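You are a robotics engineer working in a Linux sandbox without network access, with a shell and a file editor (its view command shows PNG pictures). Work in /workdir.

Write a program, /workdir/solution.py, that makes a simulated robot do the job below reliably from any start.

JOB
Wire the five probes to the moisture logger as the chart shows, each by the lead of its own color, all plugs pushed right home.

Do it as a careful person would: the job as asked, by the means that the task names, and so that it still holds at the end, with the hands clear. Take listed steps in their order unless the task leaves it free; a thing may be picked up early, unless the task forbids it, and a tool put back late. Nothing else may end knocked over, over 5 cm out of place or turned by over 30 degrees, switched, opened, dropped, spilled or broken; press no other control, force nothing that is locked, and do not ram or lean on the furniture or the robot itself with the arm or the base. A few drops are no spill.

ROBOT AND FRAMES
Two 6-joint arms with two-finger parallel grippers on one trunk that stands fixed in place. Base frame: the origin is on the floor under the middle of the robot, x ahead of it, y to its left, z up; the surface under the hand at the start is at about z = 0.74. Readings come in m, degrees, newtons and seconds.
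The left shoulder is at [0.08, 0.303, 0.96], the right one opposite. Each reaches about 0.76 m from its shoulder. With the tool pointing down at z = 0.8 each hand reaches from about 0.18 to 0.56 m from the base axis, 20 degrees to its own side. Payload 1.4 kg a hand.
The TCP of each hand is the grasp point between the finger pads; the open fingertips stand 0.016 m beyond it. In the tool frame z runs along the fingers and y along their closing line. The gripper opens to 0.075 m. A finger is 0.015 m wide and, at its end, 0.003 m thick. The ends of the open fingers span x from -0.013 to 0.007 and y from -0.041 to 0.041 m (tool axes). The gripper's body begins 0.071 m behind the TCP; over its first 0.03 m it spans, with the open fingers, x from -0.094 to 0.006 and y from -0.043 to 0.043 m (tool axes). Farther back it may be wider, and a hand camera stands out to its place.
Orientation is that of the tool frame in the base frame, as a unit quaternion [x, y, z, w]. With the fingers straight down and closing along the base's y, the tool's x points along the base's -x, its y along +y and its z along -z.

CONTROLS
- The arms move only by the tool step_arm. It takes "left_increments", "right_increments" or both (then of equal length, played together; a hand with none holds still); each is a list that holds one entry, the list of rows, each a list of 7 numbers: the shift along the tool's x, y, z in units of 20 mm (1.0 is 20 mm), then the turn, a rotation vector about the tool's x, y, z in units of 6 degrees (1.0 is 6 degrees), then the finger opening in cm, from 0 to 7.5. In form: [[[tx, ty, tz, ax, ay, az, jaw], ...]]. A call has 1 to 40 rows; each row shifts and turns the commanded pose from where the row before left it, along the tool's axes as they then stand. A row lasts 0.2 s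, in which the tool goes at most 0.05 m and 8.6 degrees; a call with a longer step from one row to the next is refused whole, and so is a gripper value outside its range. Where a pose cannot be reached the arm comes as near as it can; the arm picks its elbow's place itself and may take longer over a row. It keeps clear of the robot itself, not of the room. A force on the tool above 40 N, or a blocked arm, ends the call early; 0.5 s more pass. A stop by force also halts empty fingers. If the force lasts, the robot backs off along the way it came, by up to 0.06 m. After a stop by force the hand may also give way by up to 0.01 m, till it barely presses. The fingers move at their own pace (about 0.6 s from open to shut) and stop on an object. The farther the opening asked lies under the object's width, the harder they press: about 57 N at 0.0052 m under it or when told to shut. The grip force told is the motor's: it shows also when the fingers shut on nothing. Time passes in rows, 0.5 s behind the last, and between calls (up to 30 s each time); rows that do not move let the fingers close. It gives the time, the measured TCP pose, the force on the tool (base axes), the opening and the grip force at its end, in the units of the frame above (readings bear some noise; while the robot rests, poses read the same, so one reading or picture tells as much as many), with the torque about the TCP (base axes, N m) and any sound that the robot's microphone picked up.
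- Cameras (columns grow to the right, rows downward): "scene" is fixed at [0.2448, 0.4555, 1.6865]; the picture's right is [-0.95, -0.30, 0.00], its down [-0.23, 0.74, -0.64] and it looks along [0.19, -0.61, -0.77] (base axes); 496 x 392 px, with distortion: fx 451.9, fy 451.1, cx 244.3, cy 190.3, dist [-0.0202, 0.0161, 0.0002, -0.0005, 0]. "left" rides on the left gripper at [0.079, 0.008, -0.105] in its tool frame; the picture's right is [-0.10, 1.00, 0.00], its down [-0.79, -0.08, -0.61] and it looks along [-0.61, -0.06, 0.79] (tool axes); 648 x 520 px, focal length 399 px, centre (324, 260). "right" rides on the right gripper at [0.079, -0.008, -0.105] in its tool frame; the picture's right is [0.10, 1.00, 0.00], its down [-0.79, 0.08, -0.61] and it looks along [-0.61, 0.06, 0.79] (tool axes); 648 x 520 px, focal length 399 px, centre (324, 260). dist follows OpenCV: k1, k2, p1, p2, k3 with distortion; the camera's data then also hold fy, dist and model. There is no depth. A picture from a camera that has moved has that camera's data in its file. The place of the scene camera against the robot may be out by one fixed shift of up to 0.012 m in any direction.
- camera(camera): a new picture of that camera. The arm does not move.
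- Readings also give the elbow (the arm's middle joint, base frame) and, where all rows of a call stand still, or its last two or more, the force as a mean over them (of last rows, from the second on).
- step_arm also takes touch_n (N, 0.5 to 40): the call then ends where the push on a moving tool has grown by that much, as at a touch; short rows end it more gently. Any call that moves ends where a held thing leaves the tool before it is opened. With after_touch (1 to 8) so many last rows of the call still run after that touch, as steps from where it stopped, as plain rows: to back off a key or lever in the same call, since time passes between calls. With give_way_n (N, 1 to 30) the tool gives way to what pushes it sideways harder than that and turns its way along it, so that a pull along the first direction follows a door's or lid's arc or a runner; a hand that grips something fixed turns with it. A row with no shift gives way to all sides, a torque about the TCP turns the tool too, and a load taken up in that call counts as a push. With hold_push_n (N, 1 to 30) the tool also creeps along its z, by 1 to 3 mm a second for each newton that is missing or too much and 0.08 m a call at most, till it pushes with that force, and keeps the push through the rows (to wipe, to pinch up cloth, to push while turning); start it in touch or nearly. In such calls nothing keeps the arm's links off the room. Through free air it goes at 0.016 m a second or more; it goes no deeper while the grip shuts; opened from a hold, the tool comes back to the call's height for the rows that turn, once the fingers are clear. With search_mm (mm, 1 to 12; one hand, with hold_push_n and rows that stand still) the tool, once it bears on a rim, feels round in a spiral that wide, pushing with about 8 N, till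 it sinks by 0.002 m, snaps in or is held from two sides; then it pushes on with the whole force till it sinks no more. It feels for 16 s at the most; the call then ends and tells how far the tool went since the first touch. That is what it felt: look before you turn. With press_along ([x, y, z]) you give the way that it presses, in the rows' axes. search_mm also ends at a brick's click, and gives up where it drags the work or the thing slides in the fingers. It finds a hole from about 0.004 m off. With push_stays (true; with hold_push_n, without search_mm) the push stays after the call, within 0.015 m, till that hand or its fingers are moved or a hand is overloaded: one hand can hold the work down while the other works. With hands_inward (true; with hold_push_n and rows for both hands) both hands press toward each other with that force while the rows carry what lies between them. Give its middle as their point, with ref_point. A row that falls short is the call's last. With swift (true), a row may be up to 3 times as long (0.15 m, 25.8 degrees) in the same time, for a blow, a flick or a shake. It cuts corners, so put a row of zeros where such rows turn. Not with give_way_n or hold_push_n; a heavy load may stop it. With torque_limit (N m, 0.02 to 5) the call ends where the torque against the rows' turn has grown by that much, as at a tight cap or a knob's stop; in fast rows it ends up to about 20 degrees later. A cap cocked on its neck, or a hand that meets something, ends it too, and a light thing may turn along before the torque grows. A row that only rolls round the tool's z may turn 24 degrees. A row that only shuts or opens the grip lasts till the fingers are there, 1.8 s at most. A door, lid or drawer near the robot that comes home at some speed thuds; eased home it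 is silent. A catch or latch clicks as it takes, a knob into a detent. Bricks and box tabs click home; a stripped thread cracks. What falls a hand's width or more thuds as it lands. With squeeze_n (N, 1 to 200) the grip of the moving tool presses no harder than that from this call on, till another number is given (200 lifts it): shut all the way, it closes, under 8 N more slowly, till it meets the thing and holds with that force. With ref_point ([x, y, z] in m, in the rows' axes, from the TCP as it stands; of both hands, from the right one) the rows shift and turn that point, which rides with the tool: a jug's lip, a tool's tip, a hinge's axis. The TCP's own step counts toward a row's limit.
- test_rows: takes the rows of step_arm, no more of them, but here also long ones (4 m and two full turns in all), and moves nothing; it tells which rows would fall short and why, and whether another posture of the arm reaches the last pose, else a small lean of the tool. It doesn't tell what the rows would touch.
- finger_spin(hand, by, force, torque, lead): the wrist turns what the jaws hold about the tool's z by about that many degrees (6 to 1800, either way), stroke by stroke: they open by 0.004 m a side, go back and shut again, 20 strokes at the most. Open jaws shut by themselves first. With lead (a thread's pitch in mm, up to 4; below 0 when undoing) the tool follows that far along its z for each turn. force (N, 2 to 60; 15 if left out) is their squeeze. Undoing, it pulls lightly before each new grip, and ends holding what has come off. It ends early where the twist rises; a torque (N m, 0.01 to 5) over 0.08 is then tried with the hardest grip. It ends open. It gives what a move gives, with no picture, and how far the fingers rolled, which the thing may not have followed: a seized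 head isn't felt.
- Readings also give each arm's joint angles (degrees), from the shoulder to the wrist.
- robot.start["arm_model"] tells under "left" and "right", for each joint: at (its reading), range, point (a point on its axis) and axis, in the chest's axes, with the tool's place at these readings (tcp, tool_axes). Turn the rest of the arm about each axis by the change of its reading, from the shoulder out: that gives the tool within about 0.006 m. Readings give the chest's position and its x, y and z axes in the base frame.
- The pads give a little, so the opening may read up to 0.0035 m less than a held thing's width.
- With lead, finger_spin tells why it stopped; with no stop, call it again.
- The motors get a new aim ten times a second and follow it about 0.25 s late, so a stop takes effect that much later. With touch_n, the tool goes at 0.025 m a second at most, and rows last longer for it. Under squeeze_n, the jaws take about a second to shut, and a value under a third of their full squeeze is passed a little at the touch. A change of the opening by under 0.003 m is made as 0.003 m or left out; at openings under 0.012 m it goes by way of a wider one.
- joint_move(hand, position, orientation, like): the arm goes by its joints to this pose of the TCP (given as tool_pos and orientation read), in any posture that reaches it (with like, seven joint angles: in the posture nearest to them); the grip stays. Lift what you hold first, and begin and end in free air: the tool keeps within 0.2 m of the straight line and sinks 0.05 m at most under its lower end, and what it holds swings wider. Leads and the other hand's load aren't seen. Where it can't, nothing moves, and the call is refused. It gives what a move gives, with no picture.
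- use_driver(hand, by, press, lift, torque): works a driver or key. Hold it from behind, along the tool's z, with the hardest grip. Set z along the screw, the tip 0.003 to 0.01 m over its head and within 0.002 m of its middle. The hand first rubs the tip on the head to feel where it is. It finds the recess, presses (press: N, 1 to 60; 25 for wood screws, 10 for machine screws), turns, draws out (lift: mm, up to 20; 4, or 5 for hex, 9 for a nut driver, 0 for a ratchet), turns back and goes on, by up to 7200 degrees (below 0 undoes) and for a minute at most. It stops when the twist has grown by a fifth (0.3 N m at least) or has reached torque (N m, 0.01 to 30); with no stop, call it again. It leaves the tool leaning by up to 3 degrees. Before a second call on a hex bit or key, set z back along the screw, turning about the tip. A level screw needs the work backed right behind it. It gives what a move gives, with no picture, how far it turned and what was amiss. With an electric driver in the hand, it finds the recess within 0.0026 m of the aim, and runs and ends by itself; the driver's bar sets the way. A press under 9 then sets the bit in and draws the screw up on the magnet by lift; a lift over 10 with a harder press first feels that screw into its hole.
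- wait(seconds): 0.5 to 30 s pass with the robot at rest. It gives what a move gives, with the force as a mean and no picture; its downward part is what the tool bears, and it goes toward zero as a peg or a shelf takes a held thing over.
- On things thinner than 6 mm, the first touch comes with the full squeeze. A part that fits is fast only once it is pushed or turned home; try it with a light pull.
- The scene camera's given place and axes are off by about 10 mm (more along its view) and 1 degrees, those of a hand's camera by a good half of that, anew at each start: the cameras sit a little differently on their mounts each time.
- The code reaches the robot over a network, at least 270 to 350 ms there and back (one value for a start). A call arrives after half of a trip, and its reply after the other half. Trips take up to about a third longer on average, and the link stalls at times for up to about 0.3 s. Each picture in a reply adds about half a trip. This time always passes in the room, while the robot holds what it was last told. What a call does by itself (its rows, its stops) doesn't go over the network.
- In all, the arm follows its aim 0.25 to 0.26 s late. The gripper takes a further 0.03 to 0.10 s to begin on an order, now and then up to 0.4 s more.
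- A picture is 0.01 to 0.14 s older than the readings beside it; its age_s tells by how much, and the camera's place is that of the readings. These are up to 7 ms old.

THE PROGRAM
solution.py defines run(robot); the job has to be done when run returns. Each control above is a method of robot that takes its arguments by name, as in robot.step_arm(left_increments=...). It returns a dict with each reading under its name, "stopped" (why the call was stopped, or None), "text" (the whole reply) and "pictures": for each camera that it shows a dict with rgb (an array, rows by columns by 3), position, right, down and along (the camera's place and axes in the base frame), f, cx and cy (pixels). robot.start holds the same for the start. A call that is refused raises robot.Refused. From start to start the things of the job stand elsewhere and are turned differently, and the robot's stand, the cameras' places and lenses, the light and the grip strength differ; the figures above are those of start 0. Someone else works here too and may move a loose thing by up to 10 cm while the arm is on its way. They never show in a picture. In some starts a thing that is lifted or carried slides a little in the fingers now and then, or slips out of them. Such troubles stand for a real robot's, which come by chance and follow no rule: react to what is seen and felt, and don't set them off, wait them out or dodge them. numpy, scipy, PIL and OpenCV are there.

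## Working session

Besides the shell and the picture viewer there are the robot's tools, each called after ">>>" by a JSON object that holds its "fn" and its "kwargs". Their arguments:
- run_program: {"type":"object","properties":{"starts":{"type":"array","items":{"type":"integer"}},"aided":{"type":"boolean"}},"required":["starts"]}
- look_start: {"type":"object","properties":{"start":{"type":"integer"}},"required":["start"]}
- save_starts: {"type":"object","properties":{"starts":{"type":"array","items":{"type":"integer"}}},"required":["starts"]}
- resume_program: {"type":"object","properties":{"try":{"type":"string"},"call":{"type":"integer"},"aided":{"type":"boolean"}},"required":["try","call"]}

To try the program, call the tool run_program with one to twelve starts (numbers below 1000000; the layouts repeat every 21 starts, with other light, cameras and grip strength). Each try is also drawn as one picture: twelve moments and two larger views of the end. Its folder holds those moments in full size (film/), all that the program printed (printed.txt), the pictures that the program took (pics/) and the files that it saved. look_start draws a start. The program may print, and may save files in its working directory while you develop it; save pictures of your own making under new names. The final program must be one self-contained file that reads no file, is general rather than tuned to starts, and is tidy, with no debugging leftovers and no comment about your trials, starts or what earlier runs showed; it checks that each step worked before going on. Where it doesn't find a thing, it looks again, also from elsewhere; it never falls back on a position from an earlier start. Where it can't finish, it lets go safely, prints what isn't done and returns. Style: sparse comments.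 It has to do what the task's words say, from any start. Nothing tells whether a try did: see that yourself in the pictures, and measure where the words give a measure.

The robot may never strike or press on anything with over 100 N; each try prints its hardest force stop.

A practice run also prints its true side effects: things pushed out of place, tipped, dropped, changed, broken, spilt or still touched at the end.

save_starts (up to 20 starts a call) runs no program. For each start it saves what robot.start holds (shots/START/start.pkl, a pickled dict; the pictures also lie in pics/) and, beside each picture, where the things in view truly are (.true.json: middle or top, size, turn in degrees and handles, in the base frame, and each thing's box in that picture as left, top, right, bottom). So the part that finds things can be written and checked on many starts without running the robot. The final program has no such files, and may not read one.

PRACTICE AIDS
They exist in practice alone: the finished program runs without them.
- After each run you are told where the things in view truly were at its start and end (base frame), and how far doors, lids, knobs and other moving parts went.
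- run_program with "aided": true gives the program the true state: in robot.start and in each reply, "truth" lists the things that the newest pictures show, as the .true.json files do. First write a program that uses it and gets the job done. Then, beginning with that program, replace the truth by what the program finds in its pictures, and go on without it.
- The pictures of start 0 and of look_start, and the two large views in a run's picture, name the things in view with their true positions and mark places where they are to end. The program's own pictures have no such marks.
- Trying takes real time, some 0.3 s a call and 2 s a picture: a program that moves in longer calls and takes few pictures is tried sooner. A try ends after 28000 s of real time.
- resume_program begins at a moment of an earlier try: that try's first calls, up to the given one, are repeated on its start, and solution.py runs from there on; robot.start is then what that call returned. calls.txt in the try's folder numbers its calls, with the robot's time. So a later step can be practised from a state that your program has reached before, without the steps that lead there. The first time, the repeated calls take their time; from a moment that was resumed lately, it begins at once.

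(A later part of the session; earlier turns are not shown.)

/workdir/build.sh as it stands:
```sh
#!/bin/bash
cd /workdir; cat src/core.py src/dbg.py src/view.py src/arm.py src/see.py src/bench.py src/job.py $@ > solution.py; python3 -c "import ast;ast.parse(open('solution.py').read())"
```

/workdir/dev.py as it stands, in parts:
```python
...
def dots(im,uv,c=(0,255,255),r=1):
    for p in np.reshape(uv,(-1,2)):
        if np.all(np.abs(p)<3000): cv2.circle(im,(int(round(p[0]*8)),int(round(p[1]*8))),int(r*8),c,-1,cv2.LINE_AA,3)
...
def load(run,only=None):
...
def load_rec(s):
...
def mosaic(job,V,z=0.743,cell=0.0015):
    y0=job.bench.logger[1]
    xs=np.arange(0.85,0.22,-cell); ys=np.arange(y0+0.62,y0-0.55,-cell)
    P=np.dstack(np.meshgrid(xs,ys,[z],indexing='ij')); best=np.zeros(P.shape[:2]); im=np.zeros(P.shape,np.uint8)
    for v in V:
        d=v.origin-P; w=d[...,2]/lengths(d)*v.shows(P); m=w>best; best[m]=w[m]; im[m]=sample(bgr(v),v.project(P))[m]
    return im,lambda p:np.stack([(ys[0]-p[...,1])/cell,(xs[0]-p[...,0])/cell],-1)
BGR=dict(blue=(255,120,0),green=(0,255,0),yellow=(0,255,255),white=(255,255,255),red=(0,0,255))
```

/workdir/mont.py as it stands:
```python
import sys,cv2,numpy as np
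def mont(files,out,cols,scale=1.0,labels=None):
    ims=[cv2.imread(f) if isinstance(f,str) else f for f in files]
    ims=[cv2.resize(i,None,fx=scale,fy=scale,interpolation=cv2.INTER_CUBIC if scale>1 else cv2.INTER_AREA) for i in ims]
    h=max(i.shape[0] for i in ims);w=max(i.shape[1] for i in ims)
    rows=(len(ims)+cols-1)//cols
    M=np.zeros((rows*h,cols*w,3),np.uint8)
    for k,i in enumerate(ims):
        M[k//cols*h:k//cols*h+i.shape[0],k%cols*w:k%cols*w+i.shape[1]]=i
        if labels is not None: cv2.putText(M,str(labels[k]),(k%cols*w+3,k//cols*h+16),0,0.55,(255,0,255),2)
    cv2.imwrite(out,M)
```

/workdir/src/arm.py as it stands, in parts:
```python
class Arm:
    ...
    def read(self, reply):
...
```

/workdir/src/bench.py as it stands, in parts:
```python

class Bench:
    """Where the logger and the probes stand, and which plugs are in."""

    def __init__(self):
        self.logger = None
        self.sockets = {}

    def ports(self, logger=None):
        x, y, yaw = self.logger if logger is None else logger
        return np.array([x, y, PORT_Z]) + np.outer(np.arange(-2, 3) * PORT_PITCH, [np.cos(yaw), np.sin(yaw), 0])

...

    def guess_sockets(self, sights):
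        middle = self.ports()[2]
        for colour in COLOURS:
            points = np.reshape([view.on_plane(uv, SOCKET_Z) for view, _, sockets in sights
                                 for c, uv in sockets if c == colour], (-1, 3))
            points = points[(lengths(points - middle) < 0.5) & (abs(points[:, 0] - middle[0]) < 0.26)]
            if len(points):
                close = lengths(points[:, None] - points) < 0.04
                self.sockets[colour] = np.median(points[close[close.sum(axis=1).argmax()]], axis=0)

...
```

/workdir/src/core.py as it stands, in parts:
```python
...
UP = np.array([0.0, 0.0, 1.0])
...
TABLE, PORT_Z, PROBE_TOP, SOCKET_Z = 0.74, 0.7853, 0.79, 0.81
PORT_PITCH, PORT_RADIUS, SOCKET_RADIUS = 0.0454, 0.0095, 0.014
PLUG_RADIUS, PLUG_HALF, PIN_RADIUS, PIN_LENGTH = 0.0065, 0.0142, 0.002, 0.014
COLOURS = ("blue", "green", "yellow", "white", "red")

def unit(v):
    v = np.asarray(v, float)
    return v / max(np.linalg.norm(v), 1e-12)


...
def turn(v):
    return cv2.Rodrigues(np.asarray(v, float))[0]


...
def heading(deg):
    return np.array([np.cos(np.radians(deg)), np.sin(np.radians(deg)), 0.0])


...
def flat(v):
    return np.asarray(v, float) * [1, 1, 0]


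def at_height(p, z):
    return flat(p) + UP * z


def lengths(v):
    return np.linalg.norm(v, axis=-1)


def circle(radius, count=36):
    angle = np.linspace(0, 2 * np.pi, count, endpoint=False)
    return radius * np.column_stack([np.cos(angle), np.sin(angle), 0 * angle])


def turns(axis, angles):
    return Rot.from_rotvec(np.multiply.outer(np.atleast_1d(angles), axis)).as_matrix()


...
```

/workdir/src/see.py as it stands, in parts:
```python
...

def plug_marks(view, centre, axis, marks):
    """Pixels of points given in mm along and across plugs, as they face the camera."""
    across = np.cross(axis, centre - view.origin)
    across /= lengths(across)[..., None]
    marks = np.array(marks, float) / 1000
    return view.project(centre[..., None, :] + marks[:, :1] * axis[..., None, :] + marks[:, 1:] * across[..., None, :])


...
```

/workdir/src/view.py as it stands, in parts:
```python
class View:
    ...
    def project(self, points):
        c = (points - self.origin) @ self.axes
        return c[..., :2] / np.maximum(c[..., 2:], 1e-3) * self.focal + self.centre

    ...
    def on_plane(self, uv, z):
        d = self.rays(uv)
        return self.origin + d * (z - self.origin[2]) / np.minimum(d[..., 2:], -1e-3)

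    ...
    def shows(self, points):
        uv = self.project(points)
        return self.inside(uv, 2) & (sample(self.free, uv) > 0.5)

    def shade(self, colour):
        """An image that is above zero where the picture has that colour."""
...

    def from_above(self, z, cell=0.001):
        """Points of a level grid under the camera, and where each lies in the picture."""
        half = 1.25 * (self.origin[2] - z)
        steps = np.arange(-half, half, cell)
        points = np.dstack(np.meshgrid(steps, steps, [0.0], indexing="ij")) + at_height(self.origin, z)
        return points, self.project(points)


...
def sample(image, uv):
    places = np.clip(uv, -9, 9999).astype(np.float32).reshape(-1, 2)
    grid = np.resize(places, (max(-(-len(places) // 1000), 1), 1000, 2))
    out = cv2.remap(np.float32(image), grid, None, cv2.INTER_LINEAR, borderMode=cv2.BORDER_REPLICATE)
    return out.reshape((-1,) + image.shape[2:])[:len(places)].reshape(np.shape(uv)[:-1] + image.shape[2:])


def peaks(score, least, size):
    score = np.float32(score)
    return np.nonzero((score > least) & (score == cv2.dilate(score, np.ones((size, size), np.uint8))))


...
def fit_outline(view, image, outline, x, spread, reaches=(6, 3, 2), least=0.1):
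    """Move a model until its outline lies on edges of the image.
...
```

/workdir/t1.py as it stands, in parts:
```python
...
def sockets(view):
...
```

View /workdir/v/a.png

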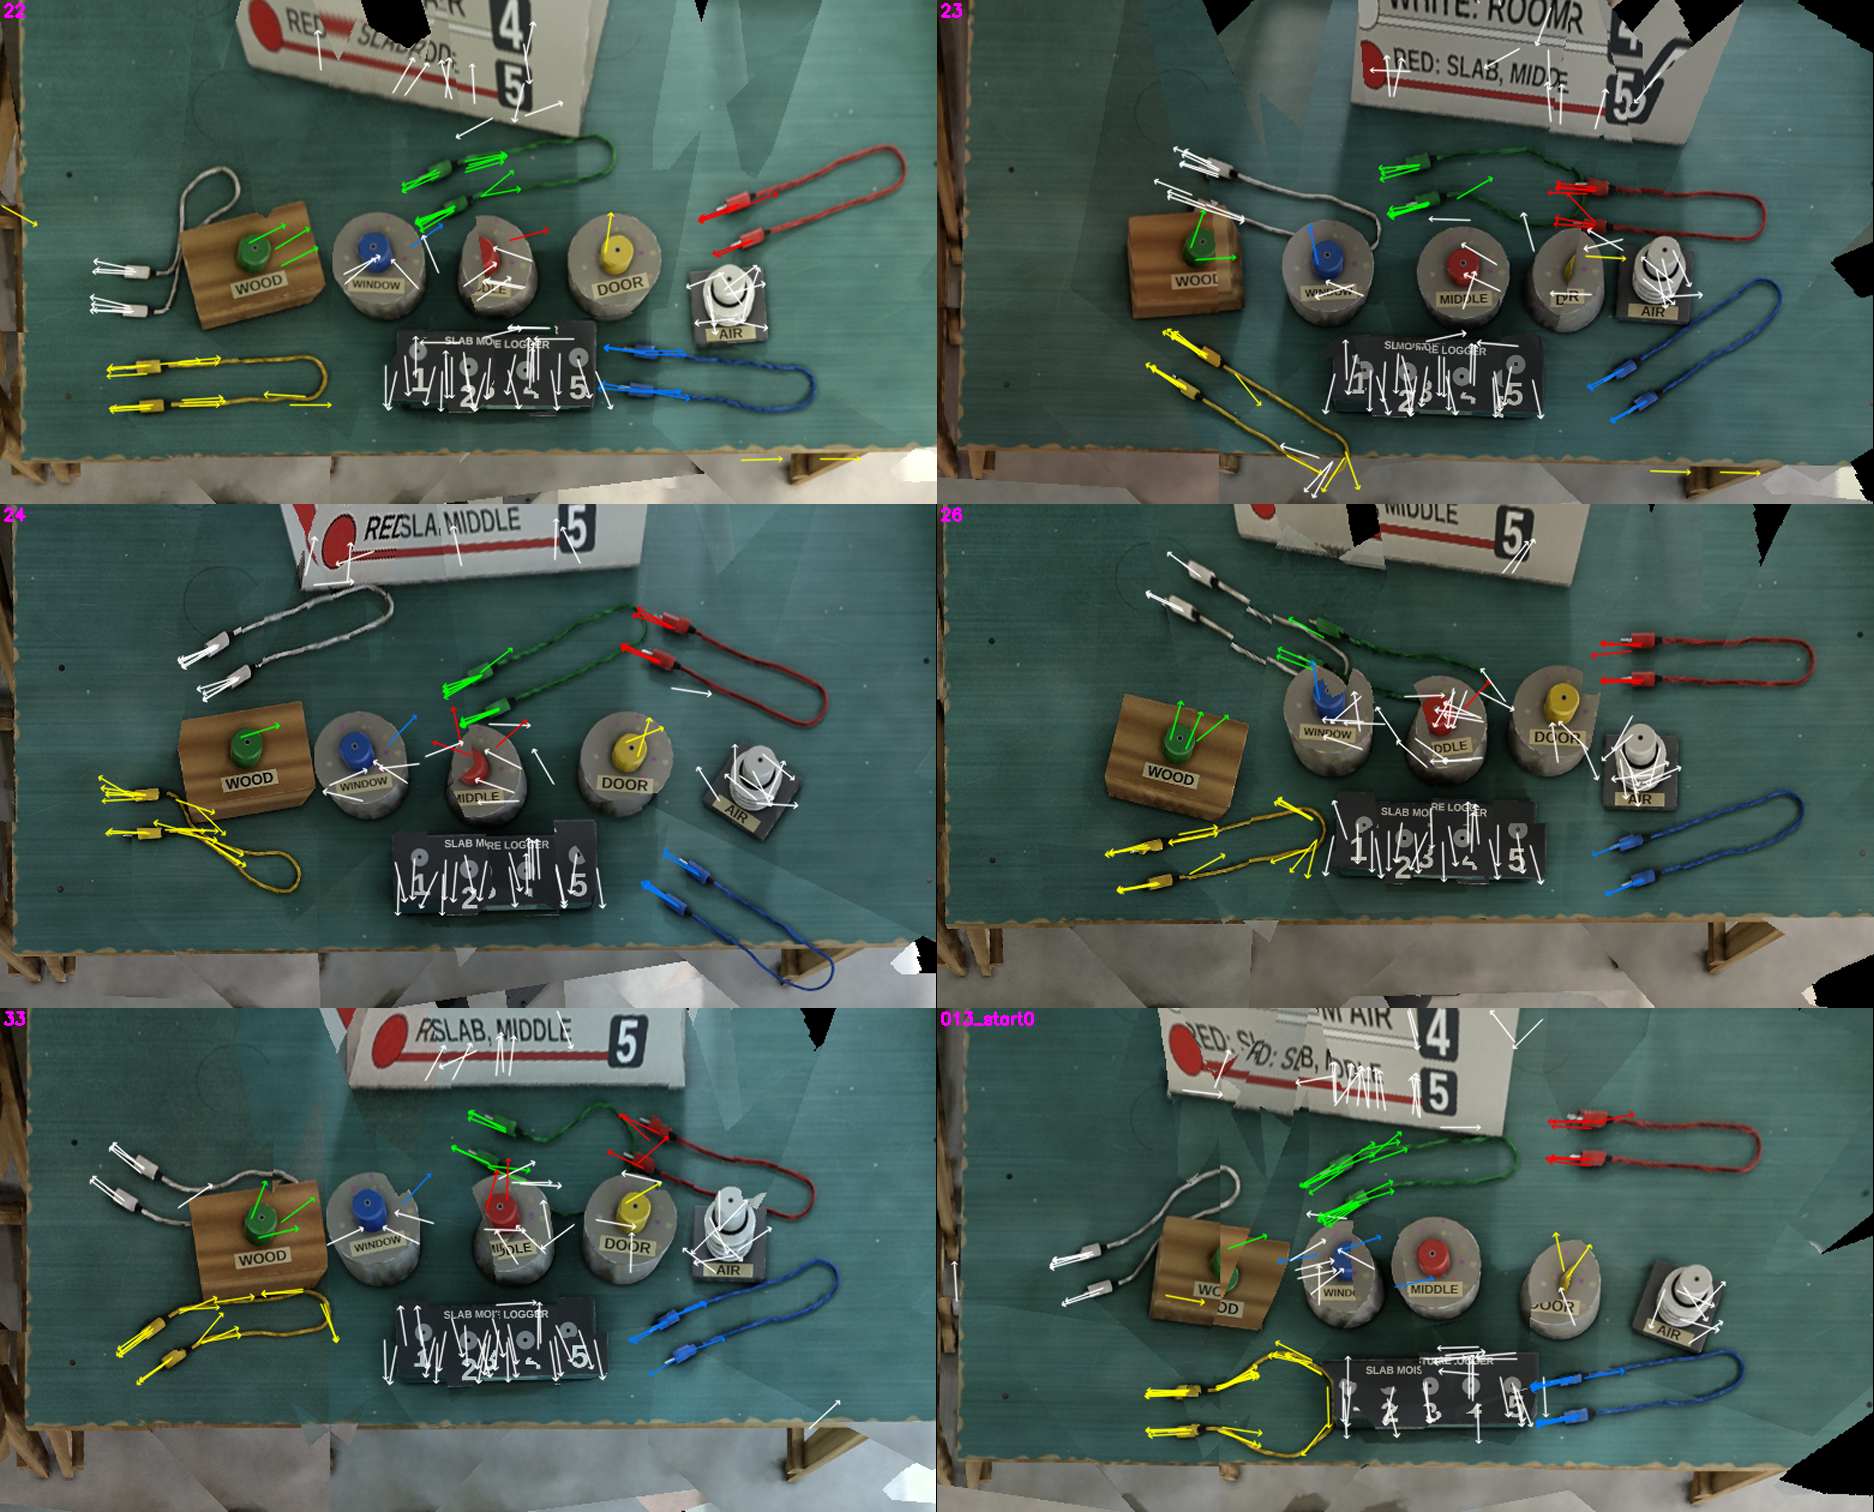

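```bash
cd /workdir && python3 - <<'EOF'
s=open('src/view.py').read()
s=s.replace('''    def from_above(''','''    def tint(self, colour):
        """An image that goes evenly from 0 on the table to about 1 on a lead of that colour."""
        if colour == "white":
            return 0.8 * (self.bright - self.level) + 1.2 * (self.warm + 0.37)
        if colour == "red":
            return (self.warm + 0.37) / 1.4
        return (self.cool + 0.06) / {"blue": 0.65, "green": -0.55, "yellow": -0.8}[colour]

    def from_above(''')
open('src/view.py','w').write(s)
s=open('src/see.py').read()
s=s[:s.index('def plug_marks')]+'''def marks_on(view, centre, axis, along, across=(0,)):
    """Pixels of a grid, given in mm along and across rods, as these face the camera."""
    side = np.cross(axis, centre - view.origin)
    side /= lengths(side)[..., None]
    grid = np.array(list(itertools.product(along, across))) / 1000
    return view.project(centre[..., None, :] + grid[:, :1] * axis[..., None, :] + grid[:, 1:] * side[..., None, :])


def plug_likeness(view, colour, centre, axis):
    """How well the body of a plug at each of these poses fills a patch of its colour: up to 2."""
    tint = view.tint(colour)
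    core = marks_on(view, centre, axis, (-10, -5, 0, 5, 10))
    full = np.maximum(sample(tint, core).mean(axis=-1, keepdims=True), 0.6)

    def share(along, across):
        return np.clip(3 * sample(tint, marks_on(view, centre, axis, along, across)) / full - 1, 0, 1).mean(axis=-1)

    body = share((-12, -6, 0, 6, 12), (-4.5, 0, 4.5)) * np.minimum(
        1.6 * np.mean(sample(view.shade(colour), core) > 0, axis=-1), 1)
    return body + 0.5 * (1 - share((-10, 0, 10), (-9, 9))) + 0.5 * (1 - share((-19, 19), (-5, 5)))


def cylinder_outline(view, centre, axis, radius, half, ends=(-1, 1)):
    sight = centre - view.origin
    across = unit(np.cross(axis, sight))
    bulge = np.cross(axis, across) * np.sign(sight @ axis)
    edge = [(centre + s * half * axis + k * radius * across, k * across)
            for s in np.linspace(-0.85, 0.85, 8) for k in (-1, 1)]
    edge += [(centre + k * half * axis + radius * (np.cos(a) * across + k * np.sin(a) * bulge), k * axis)
             for a in np.radians(np.linspace(40, 140, 8)) for k in ends]
    points, outward = np.array(edge).transpose(1, 0, 2)
    return points, points + 1e-4 * outward


def find_plugs(view, colour, bench, z=TABLE + PLUG_RADIUS):
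    """The middle, the heading of the pin and the score of each plug that lies level at that height."""
    tint = view.tint(colour)
    width = cv2.distanceTransform(np.uint8((view.shade(colour) > -0.05) & (tint > 0.45)), cv2.DIST_L2, 5)
    v, u = peaks(width * view.free, 2, 3)
    points = view.on_plane(np.column_stack([u, v]), z)
    depth = (points - view.origin) @ view.axes[:, 2]
    radius = width[v, u] * depth / view.focal
    points = points[(radius > 0.0036) & (radius < 0.016) & (depth < 0.5) & bench.in_sight(view, points)][:1500]
    axes = circle(1.0, 36)
    centres = points[:, None, None] + np.array([-0.005, 0, 0.005])[:, None, None] * axes
    centres, axes = centres.reshape(-1, 3), np.broadcast_to(axes, centres.shape).reshape(-1, 3)
    score = plug_likeness(view, colour, centres, axes)
    centres, axes, score = centres[score > 1.5], axes[score > 1.5], score[score > 1.5]
    relief, body, pin = (sample(view.bright, marks_on(view, centres, axes, along))
                         for along in ((-22, -20, -18), (-5, 0, 5), (20, 22, 24)))
    score += 0.5 * np.clip((np.minimum(body.mean(axis=1), pin.mean(axis=1)) - relief.min(axis=1)) / 0.8, 0, 1)
    if colour == "white":
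        score -= np.maximum(0.4 - sample(view.table, marks_on(view, centres, axes, (-15, 0, 15), (-13, 13))).mean(axis=1), 0)
    found = []
    while len(score) and score.max() > 2.15 and len(found) < 4:
        centre, axis = centres[score.argmax()], axes[score.argmax()]

        def plug(x):
            return centre + flat(x), turn(UP * x[2]) @ axis

        x, good = fit_outline(view, np.clip(tint, 0.1, 0.9),
                              lambda x: cylinder_outline(view, *plug(x), PLUG_RADIUS, PLUG_HALF),
                              np.zeros(3), np.array([0.003, 0.003, 0.15]), (3, 2))
        if view.shows(centre + np.outer([-0.022, 0, 0.022], axis)).all():
            found.append((*plug(x), score.max(), good.mean()))
        offset = centres - centre
        score[(abs(offset @ axis) < 0.028) & (abs(offset @ np.cross(UP, axis)) < 0.01)] = 0
    return found


def find_cord(view, colour, bench):
    """Points of a cord on the table, its direction there, and the width of bare table on both sides."""
    tint = view.tint(colour)
    v, u = np.nonzero((view.shade(colour) > -0.05) & (tint > 0.4) & view.free)
    points = view.on_plane(np.column_stack([u, v]), TABLE + 0.002)
    order = np.argsort(-tint[v, u])
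    points = points[order][np.unique(np.rint(points[order] / 0.004), axis=0, return_index=True)[1]]
    points = points[((points - view.origin) @ view.axes[:, 2] < 0.5) & bench.in_sight(view, points)]
    centres, axes = np.broadcast_arrays(points[:, None], circle(1.0, 36)[:18])
    line = sample(tint, marks_on(view, centres, axes, (-8, -4, 0, 4, 8))).mean(axis=-1)
    line -= np.maximum(sample(tint, marks_on(view, centres, axes, (-4, 0, 4), (-5, 5))), 0).mean(axis=-1)
    axes = axes[np.arange(len(points)), line.argmax(axis=1)]
    steps = np.arange(7, 24, 2)
    bare = sample(view.table, marks_on(view, points, axes, (-5, 5), np.r_[steps, -steps])) > 0.5
    room = 0.005 + 0.002 * np.cumprod(bare.reshape(len(points), 4, len(steps)).all(axis=1), axis=1).sum(axis=1)
    keep = (line.max(axis=1) > 0.35) & (room > 0.008)
    return points[keep], axes[keep], room[keep]
'''
open('src/see.py','w').write(s)
s=open('src/bench.py').read()
s=s.replace('''        self.sockets = {}
''','''        self.sockets = {}
        self.block_yaw = 0.0
        self.seated = {}
        self.ground = self.chart = None
''',1)
s=s.replace('''    def guess_sockets''','''    def boxes(self):
        """The logger and the wood block: middle, long axis, half length, half width, top."""
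        along = heading(np.degrees(self.logger[2]))
        boxes = [(flat(self.logger) - PORT_SETBACK * np.cross(UP, along), along, 0.12, 0.0425, PORT_Z)]
        if "green" in self.sockets:
            boxes.append((flat(self.sockets["green"]), heading(self.block_yaw), 0.07, 0.0475, PROBE_TOP))
        return boxes

    def posts(self):
        """All that is round: middle, radius, top."""
        posts = [(hole, 0.008, hole[2] + 0.042) for hole in (self.hole(*key) for key in self.seated)]
        for colour, socket in self.sockets.items():
            posts.append((socket, SOCKET_RADIUS, SOCKET_Z))
            if colour == "white":
                posts += [(socket, 0.029, PROBE_TOP), (socket, 0.052, TABLE + 0.008)]
            elif colour != "green":
                posts.append((socket, 0.05, PROBE_TOP))
        return posts

    def hole(self, colour, end):
        return self.sockets[colour] if end == "probe" else self.ports()[self.wiring[colour]]

    def clearance(self, points, chart=True):
        """The distance of points from the nearest thing on the table."""
        sides = [(lengths((points - middle)[..., :2]) - radius, top) for middle, radius, top in self.posts()]
        for middle, along, long, wide, top in self.boxes():
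            a, b = abs((points - middle) @ along) - long, abs((points - middle) @ np.cross(UP, along)) - wide
            sides.append((outside(a, b), top))
        room = np.min([outside(side, points[..., 2] - top) for side, top in sides], axis=0)
        if chart and self.chart is not None:
            room = np.minimum(room, self.mapped(self.chart, points) + 0.3 * (points[..., 2] - TABLE))
        return room

    def in_sight(self, view, points):
        """Whether nothing stands between the camera and points on the table."""
        rise = (view.origin - points) / (view.origin[2] - points[..., 2:])
        seen = np.min([self.clearance(points + rise * h, False) for h in (0.004, 0.02, 0.035, 0.045, 0.06)], axis=0) > 0
        if self.chart is not None:
            seen &= (self.mapped(self.chart, points) > 0) & (self.mapped(self.ground, points) > -0.03)
        return seen

    @staticmethod
    def mapped(grid, points):
        return sample(grid, (points[..., 1::-1] - MAP_CORNER[::-1]) / MAP_CELL)

    def map_table(self, views):
        """Distances to the table's rim and to the foot of the chart, and how the wood block is turned."""
        points = np.dstack(np.meshgrid(*(np.arange(n) * MAP_CELL + c for n, c in zip(MAP_SIZE, MAP_CORNER)),
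                                       [TABLE], indexing="ij"))
        bare = np.any([view.shows(points) & (sample(view.table, view.project(points)) > 0.5) for view in views], axis=0)
        disc = cv2.getStructuringElement(cv2.MORPH_ELLIPSE, (9, 9))
        room = self.clearance(points, False)
        top = cv2.morphologyEx(np.uint8(bare | (room < 0.015)), cv2.MORPH_OPEN, np.ones((3, 3)))
        top = cv2.morphologyEx(top, cv2.MORPH_CLOSE, disc)
        behind = points[..., 0] > self.logger[0] + 0.12
        top[behind & (room < 0.06)] = 1
        labels = cv2.connectedComponents(top)[1]
        top = labels == np.median(labels[room < 0])

        def distance(mask):
            inner, outer = (cv2.distanceTransform(np.uint8(m), cv2.DIST_L2, 5) for m in (mask, ~mask))
            return (inner - outer) * MAP_CELL

        self.ground = distance(top)
        self.chart = distance(top | (points[..., 0] < self.logger[0] + 0.22) | (abs(points[..., 1] - self.logger[1]) > 0.4))
        self.turn_block(views)

    def turn_block(self, views):
        if "green" not in self.sockets:
            return
        rim = np.array([(a * 0.066, b * 0.0435, 0) for a in np.linspace(-1, 1, 13) for b in np.linspace(-1, 1, 9)
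                        if max(abs(a), abs(b)) == 1])
        yaws = np.arange(0, 180, 1.5)
        points = at_height(self.sockets["green"], PROBE_TOP) + rim @ turns(UP, np.radians(yaws)).transpose(0, 2, 1)
        misses = sum(np.sum(view.shows(points) & (sample(view.shade("wood"), view.project(points)) < 0), axis=1)
                     for view in views if view.shows(self.sockets["green"]))
        if np.ndim(misses):
            self.block_yaw = yaws[sum(np.roll(misses, k) * (6 - abs(k)) for k in range(-5, 6)).argmin()]

    def guess_sockets''')
s=s.replace('''class Bench:''','''def outside(a, b):
    return np.hypot(np.maximum(a, 0), np.maximum(b, 0)) + np.minimum(np.maximum(a, b), 0)


class Bench:''')
s=s.replace("        self.seated = {}\n","        self.wiring = {}\n        self.seated = set()\n")
open('src/bench.py','w').write(s)
s=open('src/core.py').read()
s=s.replace('PORT_PITCH, PORT_RADIUS, SOCKET_RADIUS = 0.0454, 0.0095, 0.014','PORT_PITCH, PORT_RADIUS, PORT_SETBACK, SOCKET_RADIUS = 0.0454, 0.0095, 0.004, 0.014')
s=s.replace('COLOURS = (','MAP_CORNER, MAP_SIZE, MAP_CELL = np.array([0.1, -1.1]), (230, 550), 0.004\nCOLOURS = (')
open('src/core.py','w').write(s)
EOF
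cat >> dev.py <<'EOF'
def draw_bench(job,im,px):
    b=job.bench
    xs=np.arange(0.22,0.85,0.002); ys=np.arange(-1,1,0.002); P=np.dstack(np.meshgrid(xs,ys,[TABLE+0.02],indexing='ij'))
    dots(im,px(P[abs(b.clearance(P))<0.0008]),(255,0,255),0.5); dots(im,px(P[abs(b.mapped(b.ground,P))<0.0015]),(255,255,0),0.5)
EOF
cat > t6.py <<'EOF'
from dev import *
ims=[]
for s in sys.argv[1:]:
    job,V=load(s) if '_' in s else load_rec(int(s)); job.bench.map_table(V)
    im,px=mosaic(job,V); draw_bench(job,im,px); t0=time.time(); B=[]; E=[]
    for v in V:
        for c in COLOURS:
            T=np.reshape([t['centre'] for w in V for t in w.truth if t['name']==c+' probe plug'],(-1,3))
            P,A,room=find_cord(v,c,job.bench); dots(im,px(P[room>0.012]),BGR[c],0.6)
            for p,a,sc,g in find_plugs(v,c,job.bench):
                cv2.arrowedLine(im,tuple(np.int32(px(p))),tuple(np.int32(px(p+a*0.05))),BGR[c],1,cv2.LINE_AA)
                d=lengths(T-p).min() if len(T) else 1
                if d>0.03 or a[1]<0.3: B.append((v.n,c,round(float(sc),2),round(float(g),2)))
                else: E.append((sc,g))
    print(s,len(E),len(B),B[:6],np.round(np.percentile(E,[5,50],axis=0),2).tolist(),round(time.time()-t0,1)); ims.append(im)
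mont(ims,'v/a.png',2,1.2,labels=sys.argv[1:])
EOF
python3 t6.py 22 23 24 26 33 013_start15 2>&1 | grep -v "^calib\|^left\|^right" | head -30
```

```text
22 33 4 [(13, 'blue', 2.47, 0.69), (13, 'blue', 2.33, 0.56), (14, 'blue', 2.34, 0.41), (14, 'red', 2.16, 0.47)] [[2.41, 0.46], [2.5, 0.62]] 3.5
23 37 2 [(3, 'yellow', 2.18, 0.62), (3, 'yellow', 2.16, 0.56)] [[2.25, 0.56], [2.5, 0.69]] 3.6
24 34 1 [(7, 'white', 2.16, 0.19)] [[2.28, 0.47], [2.5, 0.69]] 3.5
26 17 0 [] [[2.33, 0.52], [2.5, 0.66]] 3.2
33 22 3 [(8, 'blue', 2.33, 0.41), (10, 'green', 2.28, 0.56), (14, 'red', 2.33, 0.47)] [[2.48, 0.59], [2.5, 0.72]] 3.5
013_start15 38 0 [] [[2.39, 0.49], [2.5, 0.62]] 4.3
```

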